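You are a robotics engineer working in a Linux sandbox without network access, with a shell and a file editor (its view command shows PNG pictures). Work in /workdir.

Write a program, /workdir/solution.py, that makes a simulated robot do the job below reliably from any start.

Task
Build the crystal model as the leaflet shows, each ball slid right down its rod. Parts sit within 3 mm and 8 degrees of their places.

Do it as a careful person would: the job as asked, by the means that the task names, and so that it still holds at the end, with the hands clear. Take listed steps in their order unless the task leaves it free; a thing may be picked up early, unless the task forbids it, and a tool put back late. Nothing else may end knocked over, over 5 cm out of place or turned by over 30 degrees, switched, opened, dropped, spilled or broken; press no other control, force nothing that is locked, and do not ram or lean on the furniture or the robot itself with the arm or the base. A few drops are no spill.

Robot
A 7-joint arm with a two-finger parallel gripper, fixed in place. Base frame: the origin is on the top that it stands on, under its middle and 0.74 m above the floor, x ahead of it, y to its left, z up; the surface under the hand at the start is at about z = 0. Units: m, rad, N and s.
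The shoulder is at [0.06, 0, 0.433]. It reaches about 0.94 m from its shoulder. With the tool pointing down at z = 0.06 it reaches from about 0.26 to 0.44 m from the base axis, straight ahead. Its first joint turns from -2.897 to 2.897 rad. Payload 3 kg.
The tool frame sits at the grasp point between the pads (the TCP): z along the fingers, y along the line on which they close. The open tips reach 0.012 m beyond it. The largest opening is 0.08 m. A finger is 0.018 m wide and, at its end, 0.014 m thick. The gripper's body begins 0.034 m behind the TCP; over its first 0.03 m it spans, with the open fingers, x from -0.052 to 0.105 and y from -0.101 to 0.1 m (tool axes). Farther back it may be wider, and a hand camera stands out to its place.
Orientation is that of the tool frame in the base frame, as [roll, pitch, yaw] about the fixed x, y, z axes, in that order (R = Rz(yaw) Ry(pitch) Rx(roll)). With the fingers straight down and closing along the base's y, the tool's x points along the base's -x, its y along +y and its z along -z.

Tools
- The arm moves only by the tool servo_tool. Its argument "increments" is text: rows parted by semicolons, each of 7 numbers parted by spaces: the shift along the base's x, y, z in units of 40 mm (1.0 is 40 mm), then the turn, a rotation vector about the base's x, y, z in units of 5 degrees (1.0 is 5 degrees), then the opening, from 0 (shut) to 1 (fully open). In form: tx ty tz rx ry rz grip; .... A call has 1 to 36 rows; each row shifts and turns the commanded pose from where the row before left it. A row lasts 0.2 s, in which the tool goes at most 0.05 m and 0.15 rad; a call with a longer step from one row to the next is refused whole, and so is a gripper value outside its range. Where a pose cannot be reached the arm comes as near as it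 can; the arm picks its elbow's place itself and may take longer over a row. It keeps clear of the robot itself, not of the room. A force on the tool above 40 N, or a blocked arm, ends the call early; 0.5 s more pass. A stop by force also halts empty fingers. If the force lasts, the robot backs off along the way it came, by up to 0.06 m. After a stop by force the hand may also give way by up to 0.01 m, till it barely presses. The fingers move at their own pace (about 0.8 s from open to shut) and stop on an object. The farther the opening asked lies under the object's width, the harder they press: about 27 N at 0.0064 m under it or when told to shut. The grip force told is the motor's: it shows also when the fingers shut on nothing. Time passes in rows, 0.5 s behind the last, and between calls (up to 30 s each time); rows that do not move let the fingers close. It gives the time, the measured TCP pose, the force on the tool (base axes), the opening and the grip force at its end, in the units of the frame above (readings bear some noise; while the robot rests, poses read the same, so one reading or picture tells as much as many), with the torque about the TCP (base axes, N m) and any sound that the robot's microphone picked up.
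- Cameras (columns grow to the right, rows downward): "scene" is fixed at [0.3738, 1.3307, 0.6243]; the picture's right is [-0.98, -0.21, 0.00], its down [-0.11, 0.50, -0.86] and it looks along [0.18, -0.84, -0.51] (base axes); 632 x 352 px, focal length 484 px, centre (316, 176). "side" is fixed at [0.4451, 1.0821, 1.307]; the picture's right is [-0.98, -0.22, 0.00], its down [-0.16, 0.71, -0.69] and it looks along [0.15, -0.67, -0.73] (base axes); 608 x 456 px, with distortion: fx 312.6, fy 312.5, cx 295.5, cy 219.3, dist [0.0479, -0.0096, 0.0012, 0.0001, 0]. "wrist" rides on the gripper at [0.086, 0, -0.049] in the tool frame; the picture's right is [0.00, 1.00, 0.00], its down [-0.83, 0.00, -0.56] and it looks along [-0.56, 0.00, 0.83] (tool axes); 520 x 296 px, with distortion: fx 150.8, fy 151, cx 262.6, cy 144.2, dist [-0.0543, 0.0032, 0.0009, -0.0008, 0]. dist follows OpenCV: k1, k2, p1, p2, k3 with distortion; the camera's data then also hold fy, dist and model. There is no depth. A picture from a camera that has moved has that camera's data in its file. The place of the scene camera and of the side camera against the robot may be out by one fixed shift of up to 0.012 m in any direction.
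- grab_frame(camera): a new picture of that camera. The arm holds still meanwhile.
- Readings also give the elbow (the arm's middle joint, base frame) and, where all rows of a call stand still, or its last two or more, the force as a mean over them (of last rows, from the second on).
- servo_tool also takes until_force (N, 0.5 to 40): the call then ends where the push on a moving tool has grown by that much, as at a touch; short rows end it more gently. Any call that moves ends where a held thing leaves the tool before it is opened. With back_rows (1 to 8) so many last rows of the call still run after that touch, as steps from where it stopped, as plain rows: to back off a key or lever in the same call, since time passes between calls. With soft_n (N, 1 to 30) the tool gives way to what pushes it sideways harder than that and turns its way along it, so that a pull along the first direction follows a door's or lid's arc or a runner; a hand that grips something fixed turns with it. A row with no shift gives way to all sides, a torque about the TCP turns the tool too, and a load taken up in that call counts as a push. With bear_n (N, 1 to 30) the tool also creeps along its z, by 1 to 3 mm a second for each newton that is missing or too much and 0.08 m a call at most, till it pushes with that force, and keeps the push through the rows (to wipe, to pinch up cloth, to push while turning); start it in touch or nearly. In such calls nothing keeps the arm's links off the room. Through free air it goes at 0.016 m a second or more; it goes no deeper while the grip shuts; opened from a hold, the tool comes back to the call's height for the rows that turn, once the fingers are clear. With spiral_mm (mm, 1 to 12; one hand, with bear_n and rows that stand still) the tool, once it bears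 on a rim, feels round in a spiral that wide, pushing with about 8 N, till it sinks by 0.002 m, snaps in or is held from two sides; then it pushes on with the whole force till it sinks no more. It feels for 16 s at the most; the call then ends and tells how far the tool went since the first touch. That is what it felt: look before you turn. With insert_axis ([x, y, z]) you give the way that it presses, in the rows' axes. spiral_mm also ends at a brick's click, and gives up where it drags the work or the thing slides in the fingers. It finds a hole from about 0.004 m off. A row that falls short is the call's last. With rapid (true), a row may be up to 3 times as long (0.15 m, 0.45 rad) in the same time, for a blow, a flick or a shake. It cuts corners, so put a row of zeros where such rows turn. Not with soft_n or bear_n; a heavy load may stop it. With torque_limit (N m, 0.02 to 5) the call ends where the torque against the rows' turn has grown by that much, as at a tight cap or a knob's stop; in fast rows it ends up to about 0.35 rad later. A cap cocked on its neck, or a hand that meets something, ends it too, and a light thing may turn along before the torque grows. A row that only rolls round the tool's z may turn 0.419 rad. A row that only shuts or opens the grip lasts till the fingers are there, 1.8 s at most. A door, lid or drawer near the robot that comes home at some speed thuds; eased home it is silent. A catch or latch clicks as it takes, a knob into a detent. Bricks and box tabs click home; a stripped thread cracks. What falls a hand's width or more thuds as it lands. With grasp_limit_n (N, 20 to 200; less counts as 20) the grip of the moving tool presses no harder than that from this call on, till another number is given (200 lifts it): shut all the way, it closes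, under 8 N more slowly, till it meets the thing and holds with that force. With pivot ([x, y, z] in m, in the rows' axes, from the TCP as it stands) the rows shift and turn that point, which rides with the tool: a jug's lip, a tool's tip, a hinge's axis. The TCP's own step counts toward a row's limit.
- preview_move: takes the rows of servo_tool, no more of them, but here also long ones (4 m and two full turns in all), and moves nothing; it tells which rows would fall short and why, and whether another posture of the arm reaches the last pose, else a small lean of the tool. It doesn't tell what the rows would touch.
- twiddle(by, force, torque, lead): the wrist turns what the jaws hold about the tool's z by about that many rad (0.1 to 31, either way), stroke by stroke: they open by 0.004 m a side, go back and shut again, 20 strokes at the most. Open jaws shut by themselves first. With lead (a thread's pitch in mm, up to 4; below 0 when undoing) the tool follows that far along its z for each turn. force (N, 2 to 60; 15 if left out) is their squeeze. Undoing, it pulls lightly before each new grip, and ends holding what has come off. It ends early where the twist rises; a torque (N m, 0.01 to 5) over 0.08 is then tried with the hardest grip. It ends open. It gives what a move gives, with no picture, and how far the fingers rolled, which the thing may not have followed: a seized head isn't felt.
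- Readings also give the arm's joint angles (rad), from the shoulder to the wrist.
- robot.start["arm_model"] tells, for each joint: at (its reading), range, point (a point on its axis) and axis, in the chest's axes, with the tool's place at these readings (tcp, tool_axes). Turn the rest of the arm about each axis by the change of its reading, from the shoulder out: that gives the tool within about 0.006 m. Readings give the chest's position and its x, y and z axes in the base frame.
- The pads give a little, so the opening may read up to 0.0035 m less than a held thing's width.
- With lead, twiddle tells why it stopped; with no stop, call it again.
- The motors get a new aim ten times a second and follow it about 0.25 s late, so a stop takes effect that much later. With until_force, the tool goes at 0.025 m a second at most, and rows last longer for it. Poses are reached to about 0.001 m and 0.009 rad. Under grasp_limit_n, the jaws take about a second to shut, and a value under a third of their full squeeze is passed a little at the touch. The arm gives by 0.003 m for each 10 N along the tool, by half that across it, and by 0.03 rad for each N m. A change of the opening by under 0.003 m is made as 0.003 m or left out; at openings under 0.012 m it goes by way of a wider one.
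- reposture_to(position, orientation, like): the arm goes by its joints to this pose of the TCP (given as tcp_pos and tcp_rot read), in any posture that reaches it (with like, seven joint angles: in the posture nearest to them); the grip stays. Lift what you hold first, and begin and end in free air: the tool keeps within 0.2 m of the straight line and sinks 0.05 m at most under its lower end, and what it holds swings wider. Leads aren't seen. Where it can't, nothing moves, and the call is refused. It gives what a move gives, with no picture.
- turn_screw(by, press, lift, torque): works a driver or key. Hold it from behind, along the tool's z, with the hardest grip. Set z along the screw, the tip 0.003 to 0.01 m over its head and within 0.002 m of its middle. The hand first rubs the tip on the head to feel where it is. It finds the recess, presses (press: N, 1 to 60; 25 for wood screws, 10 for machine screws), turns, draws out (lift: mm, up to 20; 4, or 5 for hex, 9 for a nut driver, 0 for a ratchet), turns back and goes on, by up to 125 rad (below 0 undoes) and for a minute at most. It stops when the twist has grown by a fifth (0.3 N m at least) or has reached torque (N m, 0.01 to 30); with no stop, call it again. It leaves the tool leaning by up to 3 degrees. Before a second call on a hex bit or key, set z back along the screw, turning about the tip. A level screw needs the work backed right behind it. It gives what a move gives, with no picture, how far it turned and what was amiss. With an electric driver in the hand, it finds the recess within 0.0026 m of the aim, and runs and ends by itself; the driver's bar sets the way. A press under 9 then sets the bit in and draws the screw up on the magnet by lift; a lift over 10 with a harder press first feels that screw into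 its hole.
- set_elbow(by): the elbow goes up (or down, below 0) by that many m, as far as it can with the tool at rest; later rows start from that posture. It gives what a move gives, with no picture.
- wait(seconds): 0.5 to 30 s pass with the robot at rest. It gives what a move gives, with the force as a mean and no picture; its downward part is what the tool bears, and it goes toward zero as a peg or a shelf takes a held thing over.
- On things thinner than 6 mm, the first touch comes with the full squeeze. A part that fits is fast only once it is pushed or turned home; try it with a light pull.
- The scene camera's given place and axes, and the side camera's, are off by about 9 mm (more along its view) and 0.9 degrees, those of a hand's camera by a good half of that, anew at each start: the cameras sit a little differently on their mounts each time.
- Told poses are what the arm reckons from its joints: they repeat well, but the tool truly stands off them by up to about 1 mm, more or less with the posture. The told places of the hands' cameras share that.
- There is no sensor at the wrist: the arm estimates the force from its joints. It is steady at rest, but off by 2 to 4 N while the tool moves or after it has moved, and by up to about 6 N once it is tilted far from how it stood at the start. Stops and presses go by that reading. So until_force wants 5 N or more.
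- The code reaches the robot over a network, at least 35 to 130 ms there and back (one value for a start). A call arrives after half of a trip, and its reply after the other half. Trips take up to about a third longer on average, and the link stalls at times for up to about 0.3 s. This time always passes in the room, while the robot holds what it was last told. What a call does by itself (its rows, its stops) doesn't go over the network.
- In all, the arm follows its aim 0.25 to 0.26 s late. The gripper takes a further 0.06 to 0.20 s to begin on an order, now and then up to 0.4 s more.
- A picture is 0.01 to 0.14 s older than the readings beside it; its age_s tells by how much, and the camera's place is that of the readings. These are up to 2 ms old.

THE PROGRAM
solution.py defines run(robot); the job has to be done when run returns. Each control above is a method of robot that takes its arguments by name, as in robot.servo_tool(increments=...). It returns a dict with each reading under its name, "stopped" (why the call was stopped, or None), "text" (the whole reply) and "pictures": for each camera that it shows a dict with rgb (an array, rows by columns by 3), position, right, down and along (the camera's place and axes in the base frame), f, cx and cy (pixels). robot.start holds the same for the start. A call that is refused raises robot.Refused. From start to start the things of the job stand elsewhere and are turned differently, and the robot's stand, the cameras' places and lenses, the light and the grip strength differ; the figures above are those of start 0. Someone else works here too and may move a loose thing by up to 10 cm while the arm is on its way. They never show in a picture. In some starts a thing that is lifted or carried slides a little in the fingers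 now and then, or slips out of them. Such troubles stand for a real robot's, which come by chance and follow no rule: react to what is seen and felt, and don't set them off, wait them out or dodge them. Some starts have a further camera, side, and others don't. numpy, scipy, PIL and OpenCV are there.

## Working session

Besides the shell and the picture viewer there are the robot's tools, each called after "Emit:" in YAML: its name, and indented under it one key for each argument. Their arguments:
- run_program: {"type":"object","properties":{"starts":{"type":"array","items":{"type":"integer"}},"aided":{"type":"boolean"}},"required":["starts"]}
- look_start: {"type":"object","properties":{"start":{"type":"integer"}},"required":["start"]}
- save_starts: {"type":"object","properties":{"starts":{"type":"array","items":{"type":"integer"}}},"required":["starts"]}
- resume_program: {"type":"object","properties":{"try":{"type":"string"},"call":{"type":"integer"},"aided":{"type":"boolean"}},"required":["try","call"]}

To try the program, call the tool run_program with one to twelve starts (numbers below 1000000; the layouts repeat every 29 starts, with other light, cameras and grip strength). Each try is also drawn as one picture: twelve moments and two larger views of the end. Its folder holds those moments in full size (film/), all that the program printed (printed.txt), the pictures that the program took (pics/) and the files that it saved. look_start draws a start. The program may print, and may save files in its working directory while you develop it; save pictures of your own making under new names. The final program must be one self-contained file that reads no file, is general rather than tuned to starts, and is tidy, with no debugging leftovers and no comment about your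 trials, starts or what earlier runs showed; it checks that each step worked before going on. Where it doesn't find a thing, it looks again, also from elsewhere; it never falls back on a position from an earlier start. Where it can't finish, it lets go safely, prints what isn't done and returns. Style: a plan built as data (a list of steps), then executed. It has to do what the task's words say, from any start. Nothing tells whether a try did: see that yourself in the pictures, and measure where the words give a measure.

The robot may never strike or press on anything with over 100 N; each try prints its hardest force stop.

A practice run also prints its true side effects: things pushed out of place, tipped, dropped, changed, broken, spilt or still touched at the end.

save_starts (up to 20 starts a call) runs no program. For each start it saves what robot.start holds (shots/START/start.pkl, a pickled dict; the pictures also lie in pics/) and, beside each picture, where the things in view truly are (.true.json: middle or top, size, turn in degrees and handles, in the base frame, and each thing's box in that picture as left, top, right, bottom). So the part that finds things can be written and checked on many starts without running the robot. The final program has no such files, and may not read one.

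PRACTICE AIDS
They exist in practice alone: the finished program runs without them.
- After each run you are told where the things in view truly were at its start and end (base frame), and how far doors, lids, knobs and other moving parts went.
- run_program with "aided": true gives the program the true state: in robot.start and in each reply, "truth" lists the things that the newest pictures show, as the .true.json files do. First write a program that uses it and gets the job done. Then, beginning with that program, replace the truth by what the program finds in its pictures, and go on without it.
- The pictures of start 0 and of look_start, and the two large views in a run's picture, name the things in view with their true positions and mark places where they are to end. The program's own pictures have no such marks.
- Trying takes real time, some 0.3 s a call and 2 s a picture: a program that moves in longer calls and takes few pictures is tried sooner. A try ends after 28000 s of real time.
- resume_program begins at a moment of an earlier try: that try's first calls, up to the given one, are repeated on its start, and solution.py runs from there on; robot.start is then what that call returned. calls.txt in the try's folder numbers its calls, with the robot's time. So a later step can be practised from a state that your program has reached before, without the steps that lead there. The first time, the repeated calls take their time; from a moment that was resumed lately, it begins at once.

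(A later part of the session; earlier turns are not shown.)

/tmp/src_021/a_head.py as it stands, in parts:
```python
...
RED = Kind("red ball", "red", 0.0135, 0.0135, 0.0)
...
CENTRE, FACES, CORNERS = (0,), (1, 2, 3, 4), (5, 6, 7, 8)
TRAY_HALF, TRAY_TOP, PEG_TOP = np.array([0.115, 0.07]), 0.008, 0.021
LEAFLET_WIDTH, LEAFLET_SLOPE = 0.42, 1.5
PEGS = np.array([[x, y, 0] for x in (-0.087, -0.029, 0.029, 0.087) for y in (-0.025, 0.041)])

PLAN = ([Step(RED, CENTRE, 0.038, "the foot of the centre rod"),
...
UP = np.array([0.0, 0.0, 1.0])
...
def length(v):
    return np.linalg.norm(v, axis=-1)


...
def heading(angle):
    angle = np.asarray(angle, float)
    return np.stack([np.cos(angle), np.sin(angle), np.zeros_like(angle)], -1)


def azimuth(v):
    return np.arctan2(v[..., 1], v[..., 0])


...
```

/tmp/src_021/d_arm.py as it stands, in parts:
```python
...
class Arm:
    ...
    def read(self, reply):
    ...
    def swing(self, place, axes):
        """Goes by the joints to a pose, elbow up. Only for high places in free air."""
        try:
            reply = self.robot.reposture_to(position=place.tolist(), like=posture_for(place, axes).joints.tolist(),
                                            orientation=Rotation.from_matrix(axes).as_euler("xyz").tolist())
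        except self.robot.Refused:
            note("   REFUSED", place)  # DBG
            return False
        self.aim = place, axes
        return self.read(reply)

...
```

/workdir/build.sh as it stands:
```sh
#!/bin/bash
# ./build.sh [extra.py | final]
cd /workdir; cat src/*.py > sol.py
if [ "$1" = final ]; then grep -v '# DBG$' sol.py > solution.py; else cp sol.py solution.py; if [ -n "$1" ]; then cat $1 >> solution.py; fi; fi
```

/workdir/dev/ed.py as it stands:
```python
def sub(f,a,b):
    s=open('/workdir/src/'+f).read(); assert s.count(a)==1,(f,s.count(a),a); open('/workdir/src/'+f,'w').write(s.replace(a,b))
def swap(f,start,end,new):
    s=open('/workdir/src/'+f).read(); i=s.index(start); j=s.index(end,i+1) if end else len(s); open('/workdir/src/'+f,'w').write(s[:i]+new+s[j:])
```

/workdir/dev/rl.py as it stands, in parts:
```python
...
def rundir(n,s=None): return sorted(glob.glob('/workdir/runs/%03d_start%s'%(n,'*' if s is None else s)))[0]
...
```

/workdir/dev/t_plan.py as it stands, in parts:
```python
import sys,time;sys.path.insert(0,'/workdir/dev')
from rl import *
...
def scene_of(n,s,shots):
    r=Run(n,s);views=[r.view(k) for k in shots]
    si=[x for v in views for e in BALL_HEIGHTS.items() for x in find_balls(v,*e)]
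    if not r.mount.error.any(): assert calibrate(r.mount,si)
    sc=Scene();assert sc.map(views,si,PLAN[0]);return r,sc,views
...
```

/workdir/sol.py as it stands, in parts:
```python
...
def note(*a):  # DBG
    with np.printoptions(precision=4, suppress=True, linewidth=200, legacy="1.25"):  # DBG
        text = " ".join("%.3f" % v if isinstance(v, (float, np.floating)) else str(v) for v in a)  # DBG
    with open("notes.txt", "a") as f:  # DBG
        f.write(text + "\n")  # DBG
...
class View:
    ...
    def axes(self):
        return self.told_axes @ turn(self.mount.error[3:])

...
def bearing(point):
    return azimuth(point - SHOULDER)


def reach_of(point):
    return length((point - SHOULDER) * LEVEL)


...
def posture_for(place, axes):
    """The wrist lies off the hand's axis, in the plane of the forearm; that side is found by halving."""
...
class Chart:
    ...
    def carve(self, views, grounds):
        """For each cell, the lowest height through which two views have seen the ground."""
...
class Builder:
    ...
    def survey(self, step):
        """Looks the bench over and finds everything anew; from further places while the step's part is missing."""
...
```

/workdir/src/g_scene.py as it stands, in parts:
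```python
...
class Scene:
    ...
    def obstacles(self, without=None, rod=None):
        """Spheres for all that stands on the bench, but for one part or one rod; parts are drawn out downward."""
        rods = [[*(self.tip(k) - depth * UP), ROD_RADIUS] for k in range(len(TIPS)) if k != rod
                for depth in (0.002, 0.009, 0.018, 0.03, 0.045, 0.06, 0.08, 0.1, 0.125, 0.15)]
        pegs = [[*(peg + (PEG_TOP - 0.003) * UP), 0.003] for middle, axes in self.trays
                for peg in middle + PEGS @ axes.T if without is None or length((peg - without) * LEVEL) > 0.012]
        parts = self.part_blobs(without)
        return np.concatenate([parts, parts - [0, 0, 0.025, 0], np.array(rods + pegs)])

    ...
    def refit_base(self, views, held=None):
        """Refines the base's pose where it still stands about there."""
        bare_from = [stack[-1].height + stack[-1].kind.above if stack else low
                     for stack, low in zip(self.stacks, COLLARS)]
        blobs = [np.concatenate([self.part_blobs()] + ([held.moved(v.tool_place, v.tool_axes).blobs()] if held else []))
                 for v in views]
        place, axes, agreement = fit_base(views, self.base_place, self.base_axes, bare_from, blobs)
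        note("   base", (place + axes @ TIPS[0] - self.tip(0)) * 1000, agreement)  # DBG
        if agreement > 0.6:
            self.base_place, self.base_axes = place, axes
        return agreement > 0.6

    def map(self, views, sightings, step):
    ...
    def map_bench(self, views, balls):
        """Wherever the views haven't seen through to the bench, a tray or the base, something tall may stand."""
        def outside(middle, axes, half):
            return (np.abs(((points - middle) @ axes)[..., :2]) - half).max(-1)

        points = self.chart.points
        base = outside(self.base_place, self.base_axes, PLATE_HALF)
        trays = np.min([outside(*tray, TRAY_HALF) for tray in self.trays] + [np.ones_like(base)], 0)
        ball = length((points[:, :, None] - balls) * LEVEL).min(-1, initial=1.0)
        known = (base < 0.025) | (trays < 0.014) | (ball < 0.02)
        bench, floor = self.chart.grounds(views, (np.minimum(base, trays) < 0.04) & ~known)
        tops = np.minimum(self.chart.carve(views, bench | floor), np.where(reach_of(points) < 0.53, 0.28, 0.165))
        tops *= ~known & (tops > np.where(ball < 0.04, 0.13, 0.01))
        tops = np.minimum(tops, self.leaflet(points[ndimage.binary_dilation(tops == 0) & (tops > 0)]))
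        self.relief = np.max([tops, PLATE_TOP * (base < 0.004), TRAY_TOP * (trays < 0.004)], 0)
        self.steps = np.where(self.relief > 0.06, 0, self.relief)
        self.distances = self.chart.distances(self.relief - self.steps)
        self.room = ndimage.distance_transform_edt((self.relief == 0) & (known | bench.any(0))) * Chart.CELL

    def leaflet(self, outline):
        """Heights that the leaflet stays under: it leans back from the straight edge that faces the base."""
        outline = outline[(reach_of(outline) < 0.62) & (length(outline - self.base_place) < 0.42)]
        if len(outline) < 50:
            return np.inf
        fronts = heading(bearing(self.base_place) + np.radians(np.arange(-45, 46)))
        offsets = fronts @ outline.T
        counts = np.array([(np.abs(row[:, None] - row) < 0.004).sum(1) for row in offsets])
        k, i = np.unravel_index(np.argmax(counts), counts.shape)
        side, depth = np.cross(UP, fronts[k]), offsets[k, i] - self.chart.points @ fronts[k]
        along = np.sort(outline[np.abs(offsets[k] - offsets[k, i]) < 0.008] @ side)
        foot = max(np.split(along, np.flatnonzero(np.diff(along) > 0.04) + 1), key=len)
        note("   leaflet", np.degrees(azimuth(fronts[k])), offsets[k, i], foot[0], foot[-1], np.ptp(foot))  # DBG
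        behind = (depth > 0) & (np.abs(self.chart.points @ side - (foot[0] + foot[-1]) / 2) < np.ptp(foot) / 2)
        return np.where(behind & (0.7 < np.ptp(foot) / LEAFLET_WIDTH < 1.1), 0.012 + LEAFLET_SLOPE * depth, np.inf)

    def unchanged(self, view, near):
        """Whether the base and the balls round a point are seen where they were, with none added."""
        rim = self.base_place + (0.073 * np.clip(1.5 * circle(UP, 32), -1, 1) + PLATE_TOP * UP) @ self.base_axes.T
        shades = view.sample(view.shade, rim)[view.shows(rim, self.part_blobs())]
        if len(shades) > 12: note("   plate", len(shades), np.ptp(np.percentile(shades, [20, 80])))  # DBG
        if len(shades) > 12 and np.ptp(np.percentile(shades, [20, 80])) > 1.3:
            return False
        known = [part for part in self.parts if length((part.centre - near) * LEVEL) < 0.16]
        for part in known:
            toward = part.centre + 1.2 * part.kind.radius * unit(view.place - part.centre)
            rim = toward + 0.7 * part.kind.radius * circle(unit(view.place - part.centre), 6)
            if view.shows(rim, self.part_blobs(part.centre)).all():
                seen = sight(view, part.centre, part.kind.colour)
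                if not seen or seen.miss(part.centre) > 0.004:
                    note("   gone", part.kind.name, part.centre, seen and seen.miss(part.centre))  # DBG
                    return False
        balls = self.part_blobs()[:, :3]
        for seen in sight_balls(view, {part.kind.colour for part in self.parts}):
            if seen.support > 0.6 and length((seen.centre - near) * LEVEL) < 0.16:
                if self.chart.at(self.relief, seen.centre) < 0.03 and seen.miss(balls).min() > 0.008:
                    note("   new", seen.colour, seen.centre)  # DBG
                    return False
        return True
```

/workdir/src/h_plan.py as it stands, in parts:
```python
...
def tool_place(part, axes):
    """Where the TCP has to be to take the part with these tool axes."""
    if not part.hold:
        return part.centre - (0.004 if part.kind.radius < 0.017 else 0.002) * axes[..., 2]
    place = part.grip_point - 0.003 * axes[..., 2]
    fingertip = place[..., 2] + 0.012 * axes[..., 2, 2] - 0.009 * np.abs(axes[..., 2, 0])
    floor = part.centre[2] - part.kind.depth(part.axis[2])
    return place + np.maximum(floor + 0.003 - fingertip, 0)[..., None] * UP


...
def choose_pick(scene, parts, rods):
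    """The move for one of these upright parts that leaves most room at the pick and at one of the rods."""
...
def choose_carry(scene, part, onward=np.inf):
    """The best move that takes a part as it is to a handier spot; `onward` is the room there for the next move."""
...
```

View /tmp/a.png

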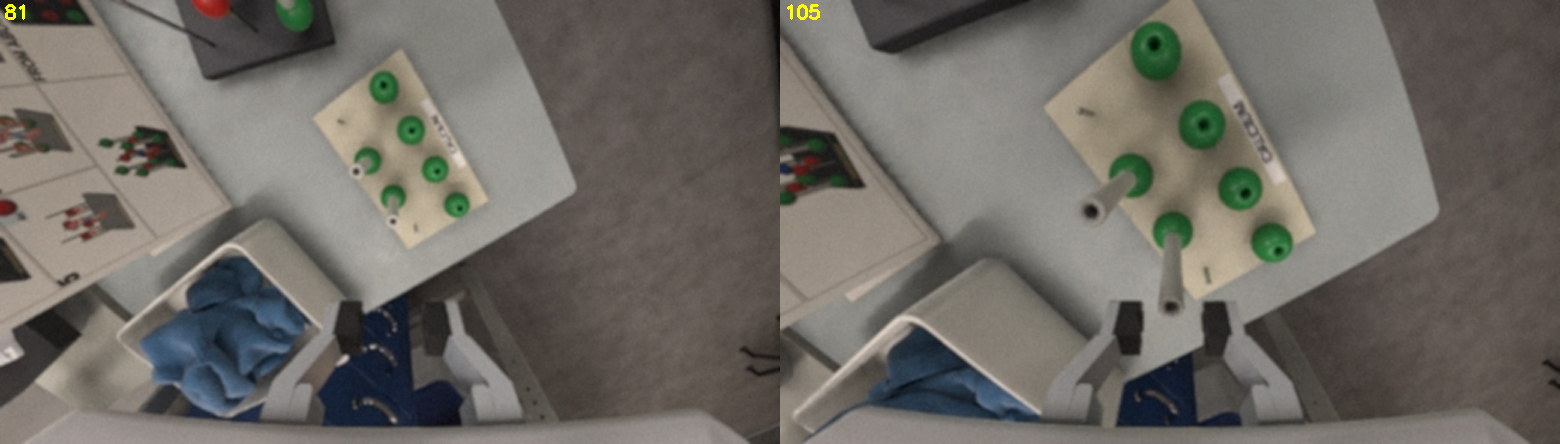

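```bash
cd /workdir && grep -h '^   base' runs/02[12]_*/notes.txt | python3 -c "
import sys,re,numpy as np
R=np.array([[np.linalg.norm(np.array(re.search(r'\[(.*)\]',l)[1].split(),float)),float(l.split()[-1])] for l in sys.stdin])
print(len(R));print(R[np.argsort(R[:,1])[:10]].round(2).tolist());print(R[np.argsort(-R[:,0])[:10]].round(2).tolist())"
cat > /tmp/e3.py <<'E'
import sys,re;sys.path.insert(0,'/workdir/dev')
from ed import *
sub('a_head.py','''TRAY_HALF, TRAY_TOP, PEG_TOP = np.array([0.115, 0.07]), 0.008, 0.021
LEAFLET_WIDTH, LEAFLET_SLOPE = 0.42, 1.5
PEGS = np.array([[x, y, 0] for x in (-0.087, -0.029, 0.029, 0.087) for y in (-0.025, 0.041)])
''','''TRAY_HALF, TRAY_TOP = np.array([0.115, 0.07]), 0.008
PEGS = np.array([[x, y, top] for x in (-0.087, -0.029, 0.029, 0.087) for y, top in ((-0.025, 0.022), (0.041, 0.03))])
LEAFLET_WIDTH, LEAFLET_SLOPE, LEAFLET_TOP, FURNITURE_TOP = 0.42, 1.5, 0.28, 0.165
''')
sub('g_scene.py','[*(peg + (PEG_TOP - 0.003) * UP), 0.003]','[*(peg - 0.003 * UP), 0.003]')
sub('g_scene.py','''        tops = np.minimum(self.chart.carve(views, bench | floor), np.where(reach_of(points) < 0.53, 0.28, 0.165))
        tops *= ~known & (tops > np.where(ball < 0.04, 0.13, 0.01))
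        tops = np.minimum(tops, self.leaflet(points[ndimage.binary_dilation(tops == 0) & (tops > 0)]))
''','''        tops = self.chart.carve(views, bench | floor)
        tall = ~known & (tops > np.where(ball < 0.04, 0.13, 0.01))
        tops = tall * np.minimum(tops, self.ceiling(points[ndimage.binary_dilation(~tall) & tall]))
''')
swap('g_scene.py','    def leaflet(self, outline):','    def unchanged(','''    def ceiling(self, outline):
        """Heights that things stay under. The leaflet leans back from the straight edge that faces the base."""
        cautious = np.where(reach_of(self.chart.points) < 0.53, LEAFLET_TOP, FURNITURE_TOP)
        outline = outline[(reach_of(outline) < 0.62) & (length(outline - self.base_place) < 0.42)]
        if len(outline) < 50:
            return cautious
        fronts = heading(bearing(self.base_place) + np.radians(np.arange(-45, 46)))
        offsets = fronts @ outline.T
        counts = np.array([(np.abs(row[:, None] - row) < 0.004).sum(1) for row in offsets])
        k, i = np.unravel_index(np.argmax(counts), counts.shape)
        side, depth = np.cross(UP, fronts[k]), offsets[k, i] - self.chart.points @ fronts[k]
        along = np.sort(outline[np.abs(offsets[k] - offsets[k, i]) < 0.008] @ side)
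        foot = max(np.split(along, np.flatnonzero(np.diff(along) > 0.04) + 1), key=len)
        note("   leaflet", np.degrees(azimuth(fronts[k])), offsets[k, i], foot[0], foot[-1], np.ptp(foot))  # DBG
        doubt = abs(np.ptp(foot) - LEAFLET_WIDTH) / 2
        beyond = np.abs(self.chart.points @ side - (foot[0] + foot[-1]) / 2) - LEAFLET_WIDTH / 2
        ramp = np.clip(0.012 + LEAFLET_SLOPE * depth, FURNITURE_TOP * (beyond > -doubt), LEAFLET_TOP)
        return cautious if doubt > 0.06 else np.where((depth > 0) & (beyond < doubt + 0.01), ramp, FURNITURE_TOP)

''')
sub('g_scene.py','[20, 80])) > 1.3:','[20, 80])) > 1.7:')
sub('h_plan.py','''        return part.centre - (0.004 if part.kind.radius < 0.017 else 0.002) * axes[..., 2]
''','''        short = np.clip(reach_of(part.centre) - 0.832, 0.004 if part.kind.radius < 0.017 else 0.002, 0.006)
        return part.centre - short * axes[..., 2]
''')
sub('h_plan.py','''    """Where the TCP has to be to take the part with these tool axes."""''','''    """Where the TCP has to be to take the part with these tool axes; far balls are taken nearer the fingertips."""''')
sub('d_arm.py','''        except self.robot.Refused:
            note("   REFUSED", place)  # DBG
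''','''        except self.robot.Refused:
            import sys; note("   REFUSED", place, self.place, posture_for(place, axes).joints, self.reply.get("joint angles"), sys.exc_info()[1])  # DBG
''')
E
python3 /tmp/e3.py; ./build.sh; cat > dev/t_far.py <<'E'
import sys;sys.path.insert(0,'/workdir/dev')
from t_plan import *
import re
def first_survey(n,s):
    k=int(re.search(r'^survey.*# (\d+)',open(rundir(n,s)+'/notes.txt').read(),re.M)[1]);return range(k-10,k+1)
if __name__=='__main__':
  for s in [int(a) for a in sys.argv[2:]]:
    n=int(sys.argv[1]);r,sc,views=scene_of(n,s,first_survey(n,s))
    parts=sc.parts
    for p in parts:
        if reach_of(p.centre)>0.8 and p.upright:
            sc.parts=[p]
            for rods in ((CENTRE,FACES) if p.kind is RED else (CORNERS,)):
                m=choose_pick(sc,[p],rods);c=choose_carry(sc,p)
                print(s,p.kind.name,'%.3f room %.2f tilt %d yaw %d | carry %.2f tilt %d'%(reach_of(p.centre),m.room,np.degrees(np.arcsin(m.axes[2,0])),np.degrees(azimuth(m.axes[:,0])-bearing(p.centre)),c.room,np.degrees(np.arcsin(c.axes[2,0]))))
E
python3 dev/t_far.py 22 135 131 132 124
```

```text
579
[[14.92, 0.46], [14.65, 0.56], [3.86, 0.77], [1.37, 0.77], [0.72, 0.78], [2.01, 0.79], [0.66, 0.79], [2.28, 0.8], [0.59, 0.81], [2.37, 0.81]]
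[[14.92, 0.46], [14.65, 0.56], [3.89, 0.82], [3.86, 0.77], [3.69, 0.92], [3.58, 0.88], [3.58, 0.92], [3.56, 0.82], [3.55, 0.9], [3.51, 0.83]]
135 plain green ball 0.818 room 1.06 tilt 25 yaw 2 | carry 0.99 tilt 29
135 plain green ball 0.841 room 0.41 tilt 29 yaw 0 | carry 0.58 tilt 34
131 plain green ball 0.841 room 0.54 tilt 35 yaw -10 | carry 0.61 tilt 34
131 plain green ball 0.815 room 1.23 tilt 25 yaw 0 | carry 0.99 tilt 24
132 red ball 0.807 room 0.82 tilt 20 yaw -27 | carry 0.85 tilt 19
132 red ball 0.807 room 0.53 tilt 14 yaw -17 | carry 0.85 tilt 19
132 red ball 0.843 room 0.20 tilt 29 yaw 2 | carry 0.15 tilt 29
132 red ball 0.843 room 0.14 tilt 35 yaw 2 | carry 0.15 tilt 29
124 red ball 0.811 room 0.77 tilt 20 yaw 2 | carry 0.79 tilt 19
124 red ball 0.811 room 0.41 tilt 14 yaw 2 | carry 0.79 tilt 19
124 red ball 0.821 room 0.13 tilt 35 yaw 42 | carry 0.19 tilt 34
124 red ball 0.821 room 0.13 tilt 35 yaw 42 | carry 0.19 tilt 34
```

```bash
cd /workdir && python3 - <<'E'
import sys;sys.path.insert(0,'/workdir/dev')
from ed import *
s=open('/workdir/src/g_scene.py').read()
if 'agreement > 0.6:' in s:
    sub('g_scene.py','''        if agreement > 0.6:
            self.base_place, self.base_axes = place, axes
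        return agreement > 0.6
''','''        found = agreement > 0.67
        if found:
            self.base_place, self.base_axes = place, axes
        return found
''')
E
./build.sh; grep -n 'agreement' solution.py | cut -c1-120; python3 dev/smoke.py 22:123 20
```

```text
1057:        place, axes, agreement = fit_base(views, self.base_place, self.base_axes, bare_from, blobs)
1058:        note("   base", (place + axes @ TIPS[0] - self.tip(0)) * 1000, agreement)  # DBG
1059:        found = agreement > 0.67
Traceback (most recent call last):
  File "/workdir/dev/smoke.py", line 6, in <module>
    s=int(d.split('start')[-1]);st=pickle.load(open(f'/workdir/shots/{s}/start.pkl','rb'))
                                               ~~~~^^^^^^^^^^^^^^^^^^^^^^^^^^^^^^^^^^^^^^
FileNotFoundError: [Errno 2] No such file or directory: '/workdir/shots/123/start.pkl'
```

Emit:
run_program:
  starts: [135,131,132,141,142,143,144,146,147,148]
  aided: true

```text
start 135: the program ran to its end; ended at 556 s after 375 calls; force stops 0; side effects: none; picture: runs/023_start135/film.png
truly, at the start (base frame, m): crystal model base middle [0.514, 0.406, 0.088], turned -139.0 degrees; long-stemmed green ball middle [0.824, 0.165, 0.063], turned 129.0 degrees; plain green ball middle [0.875, 0.206, 0.025], turned 129.0 degrees; long-stemmed green ball middle [0.787, 0.21, 0.063], turned 129.0 degrees; plain green ball middle [0.839, 0.252, 0.025], turned 129.0 degrees; long-stemmed green ball middle [0.751, 0.255, 0.063], turned 129.0 degrees; plain green ball middle [0.802, 0.297, 0.025], turned 129.0 degrees; long-stemmed green ball middle [0.715, 0.301, 0.063], turned 129.0 degrees; plain green ball middle [0.766, 0.342, 0.025], turned 129.0 degrees; red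 ball middle [0.457, 0.547, 0.021], turned 135.0 degrees; red ball middle [0.375, 0.629, 0.021], turned 135.0 degrees; red ball middle [0.273, 0.617, 0.013], turned 34.0 degrees; red ball middle [0.504, 0.593, 0.021], turned 135.0 degrees; red ball middle [0.463, 0.634, 0.021], turned 135.0 degrees; red ball middle [0.422, 0.675, 0.021], turned 135.0 degrees; two-stemmed blue ball middle [0.416, 0.588, 0.05], turned 135.0 degrees
truly, at the end (base frame, m): crystal model base middle [0.515, 0.406, 0.088], turned -138.0 degrees; long-stemmed green ball middle [0.51, 0.329, 0.076], turned 136.0 degrees; plain green ball middle [0.593, 0.402, 0.148], turned -72.0 degrees; long-stemmed green ball middle [0.593, 0.402, 0.076], turned 15.0 degrees; plain green ball middle [0.519, 0.484, 0.148], turned 67.0 degrees; long-stemmed green ball middle [0.438, 0.411, 0.076], turned 162.0 degrees; plain green ball middle [0.438, 0.411, 0.148], turned 129.0 degrees; long-stemmed green ball middle [0.52, 0.484, 0.076], turned 141.0 degrees; plain green ball middle [0.51, 0.329, 0.148], turned 148.0 degrees; red ball middle [0.551, 0.366, 0.093], turned -176.0 degrees; red ball middle [0.474, 0.37, 0.093], turned 131.0 degrees; red ball middle [0.556, 0.443, 0.093], turned 4.0 degrees; red ball middle [0.515, 0.406, 0.038], turned 132.0 degrees; red ball middle [0.478, 0.448, 0.093], turned 137.0 degrees; red ball middle [0.514, 0.407, 0.148], turned 127.0 degrees; two-stemmed blue ball middle [0.515, 0.407, 0.093], turned 116.0 degrees
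Trouble: the way across was blocked.
The model is built.

start 131: the program ran to its end; ended at 957 s after 617 calls; force stops 0; side effects: none; picture: runs/023_start131/film.png
truly, at the start (base frame, m): crystal model base middle [0.521, 0.391, 0.088], turned -135.0 degrees; long-stemmed green ball middle [0.821, 0.183, 0.063], turned 133.0 degrees; plain green ball middle [0.869, 0.229, 0.025], turned 133.0 degrees; long-stemmed green ball middle [0.781, 0.225, 0.063], turned 133.0 degrees; plain green ball middle [0.829, 0.271, 0.025], turned 133.0 degrees; long-stemmed green ball middle [0.742, 0.267, 0.063], turned 133.0 degrees; plain green ball middle [0.789, 0.313, 0.025], turned 133.0 degrees; long-stemmed green ball middle [0.681, 0.316, 0.063], turned 120.0 degrees; plain green ball middle [0.699, 0.381, 0.017], turned 128.0 degrees; red ball middle [0.457, 0.547, 0.021], turned 135.0 degrees; red ball middle [0.375, 0.629, 0.021], turned 135.0 degrees; red ball middle [0.255, 0.578, 0.013], turned -16.0 degrees; red ball middle [0.504, 0.593, 0.021], turned 135.0 degrees; red ball middle [0.463, 0.634, 0.021], turned 135.0 degrees; red ball middle [0.422, 0.675, 0.021], turned 135.0 degrees; two-stemmed blue ball middle [0.416, 0.588, 0.05], turned 135.0 degrees
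truly, at the end (base frame, m): crystal model base middle [0.521, 0.391, 0.088], turned -135.0 degrees; long-stemmed green ball middle [0.821, 0.183, 0.063], turned 133.0 degrees; plain green ball middle [0.869, 0.229, 0.025], turned 133.0 degrees; long-stemmed green ball middle [0.781, 0.225, 0.063], turned 133.0 degrees; plain green ball middle [0.829, 0.271, 0.025], turned 133.0 degrees; long-stemmed green ball middle [0.742, 0.267, 0.063], turned 133.0 degrees; plain green ball middle [0.789, 0.313, 0.025], turned 133.0 degrees; long-stemmed green ball middle [0.681, 0.316, 0.063], turned 120.0 degrees; plain green ball middle [0.699, 0.381, 0.017], turned 128.0 degrees; red ball middle [0.56, 0.43, 0.093], turned 148.0 degrees; red ball middle [0.46, 0.31, 0.014], turned 15.0 degrees; red ball middle [0.482, 0.43, 0.093], turned -53.0 degrees; red ball middle [0.521, 0.391, 0.147], turned 132.0 degrees; red ball middle [0.52, 0.391, 0.038], turned 122.0 degrees; red ball middle [0.559, 0.352, 0.093], turned -125.0 degrees; two-stemmed blue ball middle [0.52, 0.391, 0.093], turned 124.0 degrees
Trouble: the red ball has slipped out.
Trouble: the red ball has slipped out.
Trouble: the red ball isn't where it was.
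Trouble: the red ball has slipped out.
Trouble: the hand has no room to take the part.
Trouble: the hand has no room to take the part.
Trouble: the hand has no room to take the part.
Stopped: the red ball couldn't be put on a short rod. Not done: 1 x red ball on a short rod; 4 x long-stemmed green ball on the foot of a corner rod; 4 x plain green ball on the top of a corner rod

start 132: the program ran to its end; ended at 499 s after 335 calls; force stops 0; side effects: none; picture: runs/023_start132/film.png
truly, at the start (base frame, m): crystal model base middle [0.68, 0.168, 0.088], turned 84.0 degrees; long-stemmed green ball middle [0.709, -0.209, 0.063], turned 95.0 degrees; plain green ball middle [0.767, -0.228, 0.025], turned -92.0 degrees; long-stemmed green ball middle [0.704, -0.151, 0.063], turned 95.0 degrees; plain green ball middle [0.77, -0.146, 0.025], turned 95.0 degrees; long-stemmed green ball middle [0.699, -0.093, 0.063], turned 95.0 degrees; plain green ball middle [0.765, -0.088, 0.025], turned 95.0 degrees; long-stemmed green ball middle [0.694, -0.036, 0.063], turned 95.0 degrees; plain green ball middle [0.701, 0.029, 0.017], turned -23.0 degrees; red ball middle [0.71, 0.313, 0.021], turned 90.0 degrees; red ball middle [0.71, 0.429, 0.021], turned 90.0 degrees; red ball middle [0.643, 0.496, 0.013], turned -100.0 degrees; red ball middle [0.776, 0.313, 0.021], turned 90.0 degrees; red ball middle [0.776, 0.371, 0.021], turned 90.0 degrees; red ball middle [0.77, 0.454, 0.021], turned -45.0 degrees; two-stemmed blue ball middle [0.71, 0.371, 0.05], turned 90.0 degrees
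truly, at the end (base frame, m): crystal model base middle [0.68, 0.168, 0.088], turned 84.0 degrees; long-stemmed green ball middle [0.619, 0.119, 0.076], turned 119.0 degrees; plain green ball middle [0.728, 0.108, 0.148], turned -40.0 degrees; long-stemmed green ball middle [0.728, 0.108, 0.076], turned 20.0 degrees; plain green ball middle [0.619, 0.12, 0.148], turned 110.0 degrees; long-stemmed green ball middle [0.631, 0.229, 0.076], turned 149.0 degrees; plain green ball middle [0.74, 0.217, 0.148], turned -170.0 degrees; long-stemmed green ball middle [0.74, 0.217, 0.076], turned 106.0 degrees; plain green ball middle [0.631, 0.229, 0.148], turned 139.0 degrees; red ball middle [0.686, 0.223, 0.093], turned 79.0 degrees; red ball middle [0.679, 0.168, 0.147], turned 75.0 degrees; red ball middle [0.734, 0.162, 0.093], turned 159.0 degrees; red ball middle [0.679, 0.168, 0.038], turned 90.0 degrees; red ball middle [0.625, 0.174, 0.093], turned 10.0 degrees; red ball middle [0.674, 0.114, 0.093], turned 9.0 degrees; two-stemmed blue ball middle [0.68, 0.168, 0.093], turned 74.0 degrees
The model is built.

start 141: the program ran to its end; ended at 982 s after 616 calls; force stops 0; side effects: none; picture: runs/023_start141/film.png
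truly, at the start (base frame, m): crystal model base middle [0.744, -0.018, 0.088], turned -82.0 degrees; long-stemmed green ball middle [0.735, -0.351, 0.063], turned 87.0 degrees; plain green ball middle [0.801, -0.355, 0.025], turned 87.0 degrees; long-stemmed green ball middle [0.738, -0.293, 0.063], turned 87.0 degrees; plain green ball middle [0.804, -0.297, 0.025], turned 87.0 degrees; long-stemmed green ball middle [0.741, -0.236, 0.063], turned 87.0 degrees; plain green ball middle [0.807, -0.239, 0.025], turned 87.0 degrees; long-stemmed green ball middle [0.744, -0.178, 0.063], turned 87.0 degrees; plain green ball middle [0.81, -0.181, 0.025], turned 87.0 degrees; red ball middle [0.736, 0.155, 0.021], turned 173.0 degrees; red ball middle [0.776, 0.287, 0.021], turned -124.0 degrees; red ball middle [0.699, 0.363, 0.014], turned 57.0 degrees; red ball middle [0.793, 0.139, 0.021], turned -154.0 degrees; red ball middle [0.826, 0.221, 0.021], turned 90.0 degrees; red ball middle [0.826, 0.279, 0.021], turned 90.0 degrees; two-stemmed blue ball middle [0.76, 0.221, 0.05], turned 90.0 degrees
truly, at the end (base frame, m): crystal model base middle [0.744, -0.018, 0.088], turned -82.0 degrees; long-stemmed green ball middle [0.696, -0.08, 0.076], turned 143.0 degrees; plain green ball middle [0.791, 0.045, 0.148], turned 4.0 degrees; long-stemmed green ball middle [0.806, -0.065, 0.076], turned 82.0 degrees; plain green ball middle [0.805, -0.065, 0.148], turned 120.0 degrees; long-stemmed green ball middle [0.791, 0.044, 0.076], turned 103.0 degrees; plain green ball middle [0.681, 0.03, 0.148], turned 100.0 degrees; long-stemmed green ball middle [0.682, 0.03, 0.076], turned 113.0 degrees; plain green ball middle [0.696, -0.08, 0.148], turned 95.0 degrees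; red ball middle [0.799, -0.01, 0.093], turned -170.0 degrees; red ball middle [0.743, -0.018, 0.147], turned -144.0 degrees; red ball middle [0.751, -0.073, 0.093], turned 131.0 degrees; red ball middle [0.743, -0.018, 0.038], turned -167.0 degrees; red ball middle [0.689, -0.026, 0.093], turned 35.0 degrees; red ball middle [0.736, 0.037, 0.093], turned 123.0 degrees; two-stemmed blue ball middle [0.744, -0.018, 0.093], turned 80.0 degrees
Trouble: the red ball has slipped out.
Trouble: the plain green ball has slipped out.
The model is built.

start 142: the program ran to its end; ended at 477 s after 332 calls; force stops 0; side effects: none; picture: runs/023_start142/film.png
truly, at the start (base frame, m): crystal model base middle [0.675, 0.112, 0.088], turned 100.0 degrees; long-stemmed green ball middle [0.709, -0.261, 0.063], turned 90.0 degrees; plain green ball middle [0.775, -0.261, 0.025], turned 90.0 degrees; long-stemmed green ball middle [0.709, -0.203, 0.063], turned 90.0 degrees; plain green ball middle [0.775, -0.203, 0.025], turned 90.0 degrees; long-stemmed green ball middle [0.709, -0.145, 0.063], turned 90.0 degrees; plain green ball middle [0.775, -0.145, 0.025], turned 90.0 degrees; long-stemmed green ball middle [0.709, -0.087, 0.063], turned 90.0 degrees; plain green ball middle [0.775, -0.087, 0.025], turned 90.0 degrees; red ball middle [0.71, 0.263, 0.021], turned 90.0 degrees; red ball middle [0.71, 0.379, 0.021], turned 90.0 degrees; red ball middle [0.612, 0.401, 0.013], turned -22.0 degrees; red ball middle [0.776, 0.263, 0.021], turned 90.0 degrees; red ball middle [0.776, 0.321, 0.021], turned 90.0 degrees; red ball middle [0.776, 0.379, 0.021], turned 90.0 degrees; two-stemmed blue ball middle [0.71, 0.321, 0.05], turned 90.0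 degrees
truly, at the end (base frame, m): crystal model base middle [0.675, 0.112, 0.088], turned 100.0 degrees; long-stemmed green ball middle [0.63, 0.049, 0.076], turned 116.0 degrees; plain green ball middle [0.739, 0.067, 0.148], turned 160.0 degrees; long-stemmed green ball middle [0.739, 0.067, 0.076], turned 158.0 degrees; plain green ball middle [0.611, 0.157, 0.148], turned 117.0 degrees; long-stemmed green ball middle [0.612, 0.157, 0.076], turned 111.0 degrees; plain green ball middle [0.63, 0.049, 0.148], turned 101.0 degrees; long-stemmed green ball middle [0.72, 0.176, 0.076], turned 103.0 degrees; plain green ball middle [0.72, 0.176, 0.148], turned -114.0 degrees; red ball middle [0.665, 0.166, 0.093], turned -131.0 degrees; red ball middle [0.62, 0.102, 0.093], turned 45.0 degrees; red ball middle [0.73, 0.121, 0.093], turned 7.0 degrees; red ball middle [0.675, 0.112, 0.038], turned 91.0 degrees; red ball middle [0.675, 0.111, 0.147], turned 25.0 degrees; red ball middle [0.685, 0.058, 0.093], turned 130.0 degrees; two-stemmed blue ball middle [0.675, 0.112, 0.093], turned 75.0 degrees
The model is built.

start 143: the program ran to its end; ended at 491 s after 336 calls; force stops 0; side effects: none; picture: runs/023_start143/film.png
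truly, at the start (base frame, m): crystal model base middle [0.49, 0.477, 0.088], turned 140.0 degrees; long-stemmed green ball middle [0.743, 0.244, 0.063], turned -77.0 degrees; plain green ball middle [0.769, 0.295, 0.025], turned 135.0 degrees; long-stemmed green ball middle [0.681, 0.29, 0.063], turned 135.0 degrees; plain green ball middle [0.729, 0.336, 0.025], turned 135.0 degrees; long-stemmed green ball middle [0.641, 0.331, 0.063], turned 135.0 degrees; plain green ball middle [0.688, 0.378, 0.025], turned 135.0 degrees; long-stemmed green ball middle [0.6, 0.373, 0.063], turned 135.0 degrees; plain green ball middle [0.647, 0.419, 0.025], turned 135.0 degrees; red ball middle [0.393, 0.621, 0.021], turned 140.0 degrees; red ball middle [0.305, 0.711, 0.021], turned 37.0 degrees; red ball middle [0.185, 0.698, 0.013], turned 27.0 degrees; red ball middle [0.435, 0.671, 0.021], turned 140.0 degrees; red ball middle [0.391, 0.708, 0.021], turned 140.0 degrees; red ball middle [0.346, 0.745, 0.021], turned 140.0 degrees; two-stemmed blue ball middle [0.349, 0.658, 0.05], turned 140.0 degrees
truly, at the end (base frame, m): crystal model base middle [0.49, 0.477, 0.088], turned 140.0 degrees; long-stemmed green ball middle [0.497, 0.399, 0.076], turned -58.0 degrees; plain green ball middle [0.412, 0.471, 0.148], turned 180.0 degrees; long-stemmed green ball middle [0.567, 0.483, 0.076], turned -164.0 degrees; plain green ball middle [0.483, 0.554, 0.148], turned -13.0 degrees; long-stemmed green ball middle [0.482, 0.555, 0.076], turned -77.0 degrees; plain green ball middle [0.496, 0.399, 0.148], turned 142.0 degrees; long-stemmed green ball middle [0.412, 0.471, 0.076], turned -42.0 degrees; plain green ball middle [0.567, 0.483, 0.148], turned -163.0 degrees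; red ball middle [0.454, 0.434, 0.093], turned 139.0 degrees; red ball middle [0.447, 0.512, 0.093], turned 9.0 degrees; red ball middle [0.532, 0.442, 0.093], turned -12.0 degrees; red ball middle [0.49, 0.477, 0.038], turned 145.0 degrees; red ball middle [0.49, 0.477, 0.147], turned 130.0 degrees; red ball middle [0.525, 0.519, 0.093], turned -3.0 degrees; two-stemmed blue ball middle [0.49, 0.477, 0.093], turned 120.0 degrees
The model is built.

start 144: the program ran to its end; ended at 653 s after 435 calls; force stops 0; side effects: none; picture: runs/023_start144/film.png
truly, at the start (base frame, m): crystal model base middle [0.692, 0.123, 0.088], turned 84.0 degrees; long-stemmed green ball middle [0.682, -0.266, 0.063], turned 88.0 degrees; plain green ball middle [0.748, -0.269, 0.025], turned 88.0 degrees; long-stemmed green ball middle [0.684, -0.208, 0.063], turned 88.0 degrees; plain green ball middle [0.75, -0.211, 0.025], turned 88.0 degrees; long-stemmed green ball middle [0.687, -0.15, 0.063], turned 88.0 degrees; plain green ball middle [0.753, -0.153, 0.025], turned 88.0 degrees; long-stemmed green ball middle [0.689, -0.092, 0.063], turned 88.0 degrees; plain green ball middle [0.755, -0.095, 0.025], turned 88.0 degrees; red ball middle [0.71, 0.263, 0.021], turned 90.0 degrees; red ball middle [0.71, 0.379, 0.021], turned 90.0 degrees; red ball middle [0.583, 0.412, 0.013], turned 163.0 degrees; red ball middle [0.776, 0.263, 0.021], turned 90.0 degrees; red ball middle [0.776, 0.321, 0.021], turned 90.0 degrees; red ball middle [0.767, 0.396, 0.021], turned -73.0 degrees; two-stemmed blue ball middle [0.71, 0.321, 0.05], turned 90.0 degrees
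truly, at the end (base frame, m): crystal model base middle [0.692, 0.123, 0.088], turned 84.0 degrees; long-stemmed green ball middle [0.74, 0.063, 0.076], turned 141.0 degrees; plain green ball middle [0.643, 0.184, 0.148], turned -38.0 degrees; long-stemmed green ball middle [0.631, 0.074, 0.076], turned 104.0 degrees; plain green ball middle [0.632, 0.074, 0.148], turned 105.0 degrees; long-stemmed green ball middle [0.752, 0.173, 0.076], turned -177.0 degrees; plain green ball middle [0.752, 0.172, 0.148], turned -148.0 degrees; long-stemmed green ball middle [0.642, 0.184, 0.076], turned -63.0 degrees; plain green ball middle [0.74, 0.063, 0.148], turned 134.0 degrees; red ball middle [0.697, 0.178, 0.093], turned 61.0 degrees; red ball middle [0.637, 0.129, 0.093], turned 35.0 degrees; red ball middle [0.686, 0.068, 0.093], turned 164.0 degrees; red ball middle [0.692, 0.123, 0.038], turned 89.0 degrees; red ball middle [0.692, 0.123, 0.147], turned 61.0 degrees; red ball middle [0.747, 0.117, 0.093], turned -166.0 degrees; two-stemmed blue ball middle [0.692, 0.123, 0.093], turned 75.0 degrees
The model is built.

start 146: the program ran to its end; ended at 499 s after 335 calls; force stops 0; side effects: none; picture: runs/023_start146/film.png
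truly, at the start (base frame, m): crystal model base middle [0.7, -0.01, 0.088], turned 91.0 degrees; long-stemmed green ball middle [0.693, -0.353, 0.063], turned 87.0 degrees; plain green ball middle [0.759, -0.357, 0.025], turned 87.0 degrees; long-stemmed green ball middle [0.696, -0.295, 0.063], turned 87.0 degrees; plain green ball middle [0.762, -0.299, 0.025], turned 87.0 degrees; long-stemmed green ball middle [0.699, -0.237, 0.063], turned 87.0 degrees; plain green ball middle [0.765, -0.241, 0.025], turned 87.0 degrees; long-stemmed green ball middle [0.702, -0.179, 0.063], turned 87.0 degrees; plain green ball middle [0.768, -0.183, 0.025], turned 87.0 degrees; red ball middle [0.725, 0.174, 0.021], turned -103.0 degrees; red ball middle [0.684, 0.263, 0.021], turned -9.0 degrees; red ball middle [0.591, 0.351, 0.013], turned 150.0 degrees; red ball middle [0.776, 0.163, 0.021], turned 90.0 degrees; red ball middle [0.776, 0.221, 0.021], turned 90.0 degrees; red ball middle [0.76, 0.289, 0.021], turned 138.0 degrees; two-stemmed blue ball middle [0.71, 0.221, 0.05], turned 90.0 degrees
truly, at the end (base frame, m): crystal model base middle [0.7, -0.01, 0.088], turned 91.0 degrees; long-stemmed green ball middle [0.646, -0.067, 0.076], turned 106.0 degrees; plain green ball middle [0.643, 0.043, 0.148], turned 99.0 degrees; long-stemmed green ball middle [0.756, -0.064, 0.076], turned 146.0 degrees; plain green ball middle [0.754, 0.046, 0.148], turned -124.0 degrees; long-stemmed green ball middle [0.754, 0.045, 0.076], turned -121.0 degrees; plain green ball middle [0.756, -0.064, 0.148], turned 148.0 degrees; long-stemmed green ball middle [0.644, 0.043, 0.076], turned 115.0 degrees; plain green ball middle [0.647, -0.067, 0.148], turned 95.0 degrees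; red ball middle [0.756, -0.009, 0.093], turned 126.0 degrees; red ball middle [0.645, -0.011, 0.093], turned -47.0 degrees; red ball middle [0.702, -0.065, 0.093], turned 149.0 degrees; red ball middle [0.699, 0.045, 0.093], turned 50.0 degrees; red ball middle [0.7, -0.01, 0.147], turned 67.0 degrees; red ball middle [0.7, -0.01, 0.038], turned 118.0 degrees; two-stemmed blue ball middle [0.701, -0.01, 0.093], turned 83.0 degrees
The model is built.

start 147: the program ran to its end; ended at 599 s after 401 calls; force stops 0; side effects: none; picture: runs/023_start147/film.png
truly, at the start (base frame, m): crystal model base middle [0.666, 0.097, 0.088], turned -103.0 degrees; long-stemmed green ball middle [0.706, -0.238, 0.063], turned 95.0 degrees; plain green ball middle [0.772, -0.232, 0.025], turned 95.0 degrees; long-stemmed green ball middle [0.701, -0.18, 0.063], turned 95.0 degrees; plain green ball middle [0.767, -0.174, 0.025], turned 95.0 degrees; long-stemmed green ball middle [0.696, -0.122, 0.063], turned 95.0 degrees; plain green ball middle [0.761, -0.116, 0.025], turned 95.0 degrees; long-stemmed green ball middle [0.69, -0.065, 0.063], turned 95.0 degrees; plain green ball middle [0.756, -0.058, 0.025], turned 95.0 degrees; red ball middle [0.632, 0.28, 0.013], turned -163.0 degrees; red ball middle [0.687, 0.368, 0.021], turned 115.0 degrees; red ball middle [0.639, 0.456, 0.013], turned -33.0 degrees; red ball middle [0.776, 0.263, 0.021], turned 90.0 degrees; red ball middle [0.776, 0.321, 0.021], turned 90.0 degrees; red ball middle [0.776, 0.379, 0.021], turned 90.0 degrees; two-stemmed blue ball middle [0.71, 0.321, 0.05], turned 90.0 degrees
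truly, at the end (base frame, m): crystal model base middle [0.666, 0.097, 0.088], turned -103.0 degrees; long-stemmed green ball middle [0.706, 0.031, 0.076], turned 134.0 degrees; plain green ball middle [0.707, 0.03, 0.148], turned 144.0 degrees; long-stemmed green ball middle [0.599, 0.056, 0.076], turned 106.0 degrees; plain green ball middle [0.599, 0.055, 0.148], turned 109.0 degrees; long-stemmed green ball middle [0.732, 0.137, 0.076], turned -148.0 degrees; plain green ball middle [0.731, 0.138, 0.148], turned -139.0 degrees; long-stemmed green ball middle [0.625, 0.163, 0.076], turned -99.0 degrees; plain green ball middle [0.625, 0.162, 0.148], turned -52.0 degrees; red ball middle [0.653, 0.044, 0.093], turned -38.0 degrees; red ball middle [0.612, 0.11, 0.093], turned 55.0 degrees; red ball middle [0.719, 0.085, 0.093], turned -129.0 degrees; red ball middle [0.666, 0.096, 0.038], turned 82.0 degrees; red ball middle [0.666, 0.096, 0.147], turned 47.0 degrees; red ball middle [0.678, 0.15, 0.093], turned 21.0 degrees; two-stemmed blue ball middle [0.666, 0.097, 0.093], turned 67.0 degrees
The model is built.

start 148: the program ran to its end; ended at 483 s after 335 calls; force stops 0; side effects: none; picture: runs/023_start148/film.png
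truly, at the start (base frame, m): crystal model base middle [0.504, 0.504, 0.088], turned -163.0 degrees; long-stemmed green ball middle [0.754, 0.234, 0.063], turned -29.0 degrees; plain green ball middle [0.792, 0.292, 0.025], turned 131.0 degrees; long-stemmed green ball middle [0.704, 0.293, 0.063], turned 131.0 degrees; plain green ball middle [0.754, 0.336, 0.025], turned 131.0 degrees; long-stemmed green ball middle [0.666, 0.337, 0.063], turned 131.0 degrees; plain green ball middle [0.716, 0.38, 0.025], turned 131.0 degrees; long-stemmed green ball middle [0.628, 0.381, 0.063], turned 131.0 degrees; plain green ball middle [0.678, 0.424, 0.025], turned 131.0 degrees; red ball middle [0.387, 0.617, 0.021], turned 135.0 degrees; red ball middle [0.304, 0.699, 0.021], turned 135.0 degrees; red ball middle [0.218, 0.666, 0.013], turned -32.0 degrees; red ball middle [0.433, 0.664, 0.021], turned 135.0 degrees; red ball middle [0.392, 0.705, 0.021], turned 135.0 degrees; red ball middle [0.351, 0.746, 0.021], turned 135.0 degrees; two-stemmed blue ball middle [0.346, 0.658, 0.05], turned 135.0 degrees
truly, at the end (base frame, m): crystal model base middle [0.504, 0.504, 0.088], turned -163.0 degrees; long-stemmed green ball middle [0.468, 0.435, 0.076], turned -9.0 degrees; plain green ball middle [0.435, 0.54, 0.148], turned 142.0 degrees; long-stemmed green ball middle [0.573, 0.468, 0.076], turned 40.0 degrees; plain green ball middle [0.468, 0.435, 0.148], turned 126.0 degrees; long-stemmed green ball middle [0.54, 0.573, 0.076], turned 170.0 degrees; plain green ball middle [0.572, 0.467, 0.148], turned 158.0 degrees; long-stemmed green ball middle [0.436, 0.54, 0.076], turned 152.0 degrees; plain green ball middle [0.541, 0.572, 0.148], turned -173.0 degrees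; red ball middle [0.488, 0.557, 0.093], turned 111.0 degrees; red ball middle [0.556, 0.52, 0.093], turned 21.0 degrees; red ball middle [0.52, 0.451, 0.093], turned -59.0 degrees; red ball middle [0.504, 0.504, 0.038], turned 124.0 degrees; red ball middle [0.505, 0.503, 0.147], turned 81.0 degrees; red ball middle [0.452, 0.487, 0.093], turned 62.0 degrees; two-stemmed blue ball middle [0.504, 0.504, 0.093], turned 118.0 degrees
The model is built.
```

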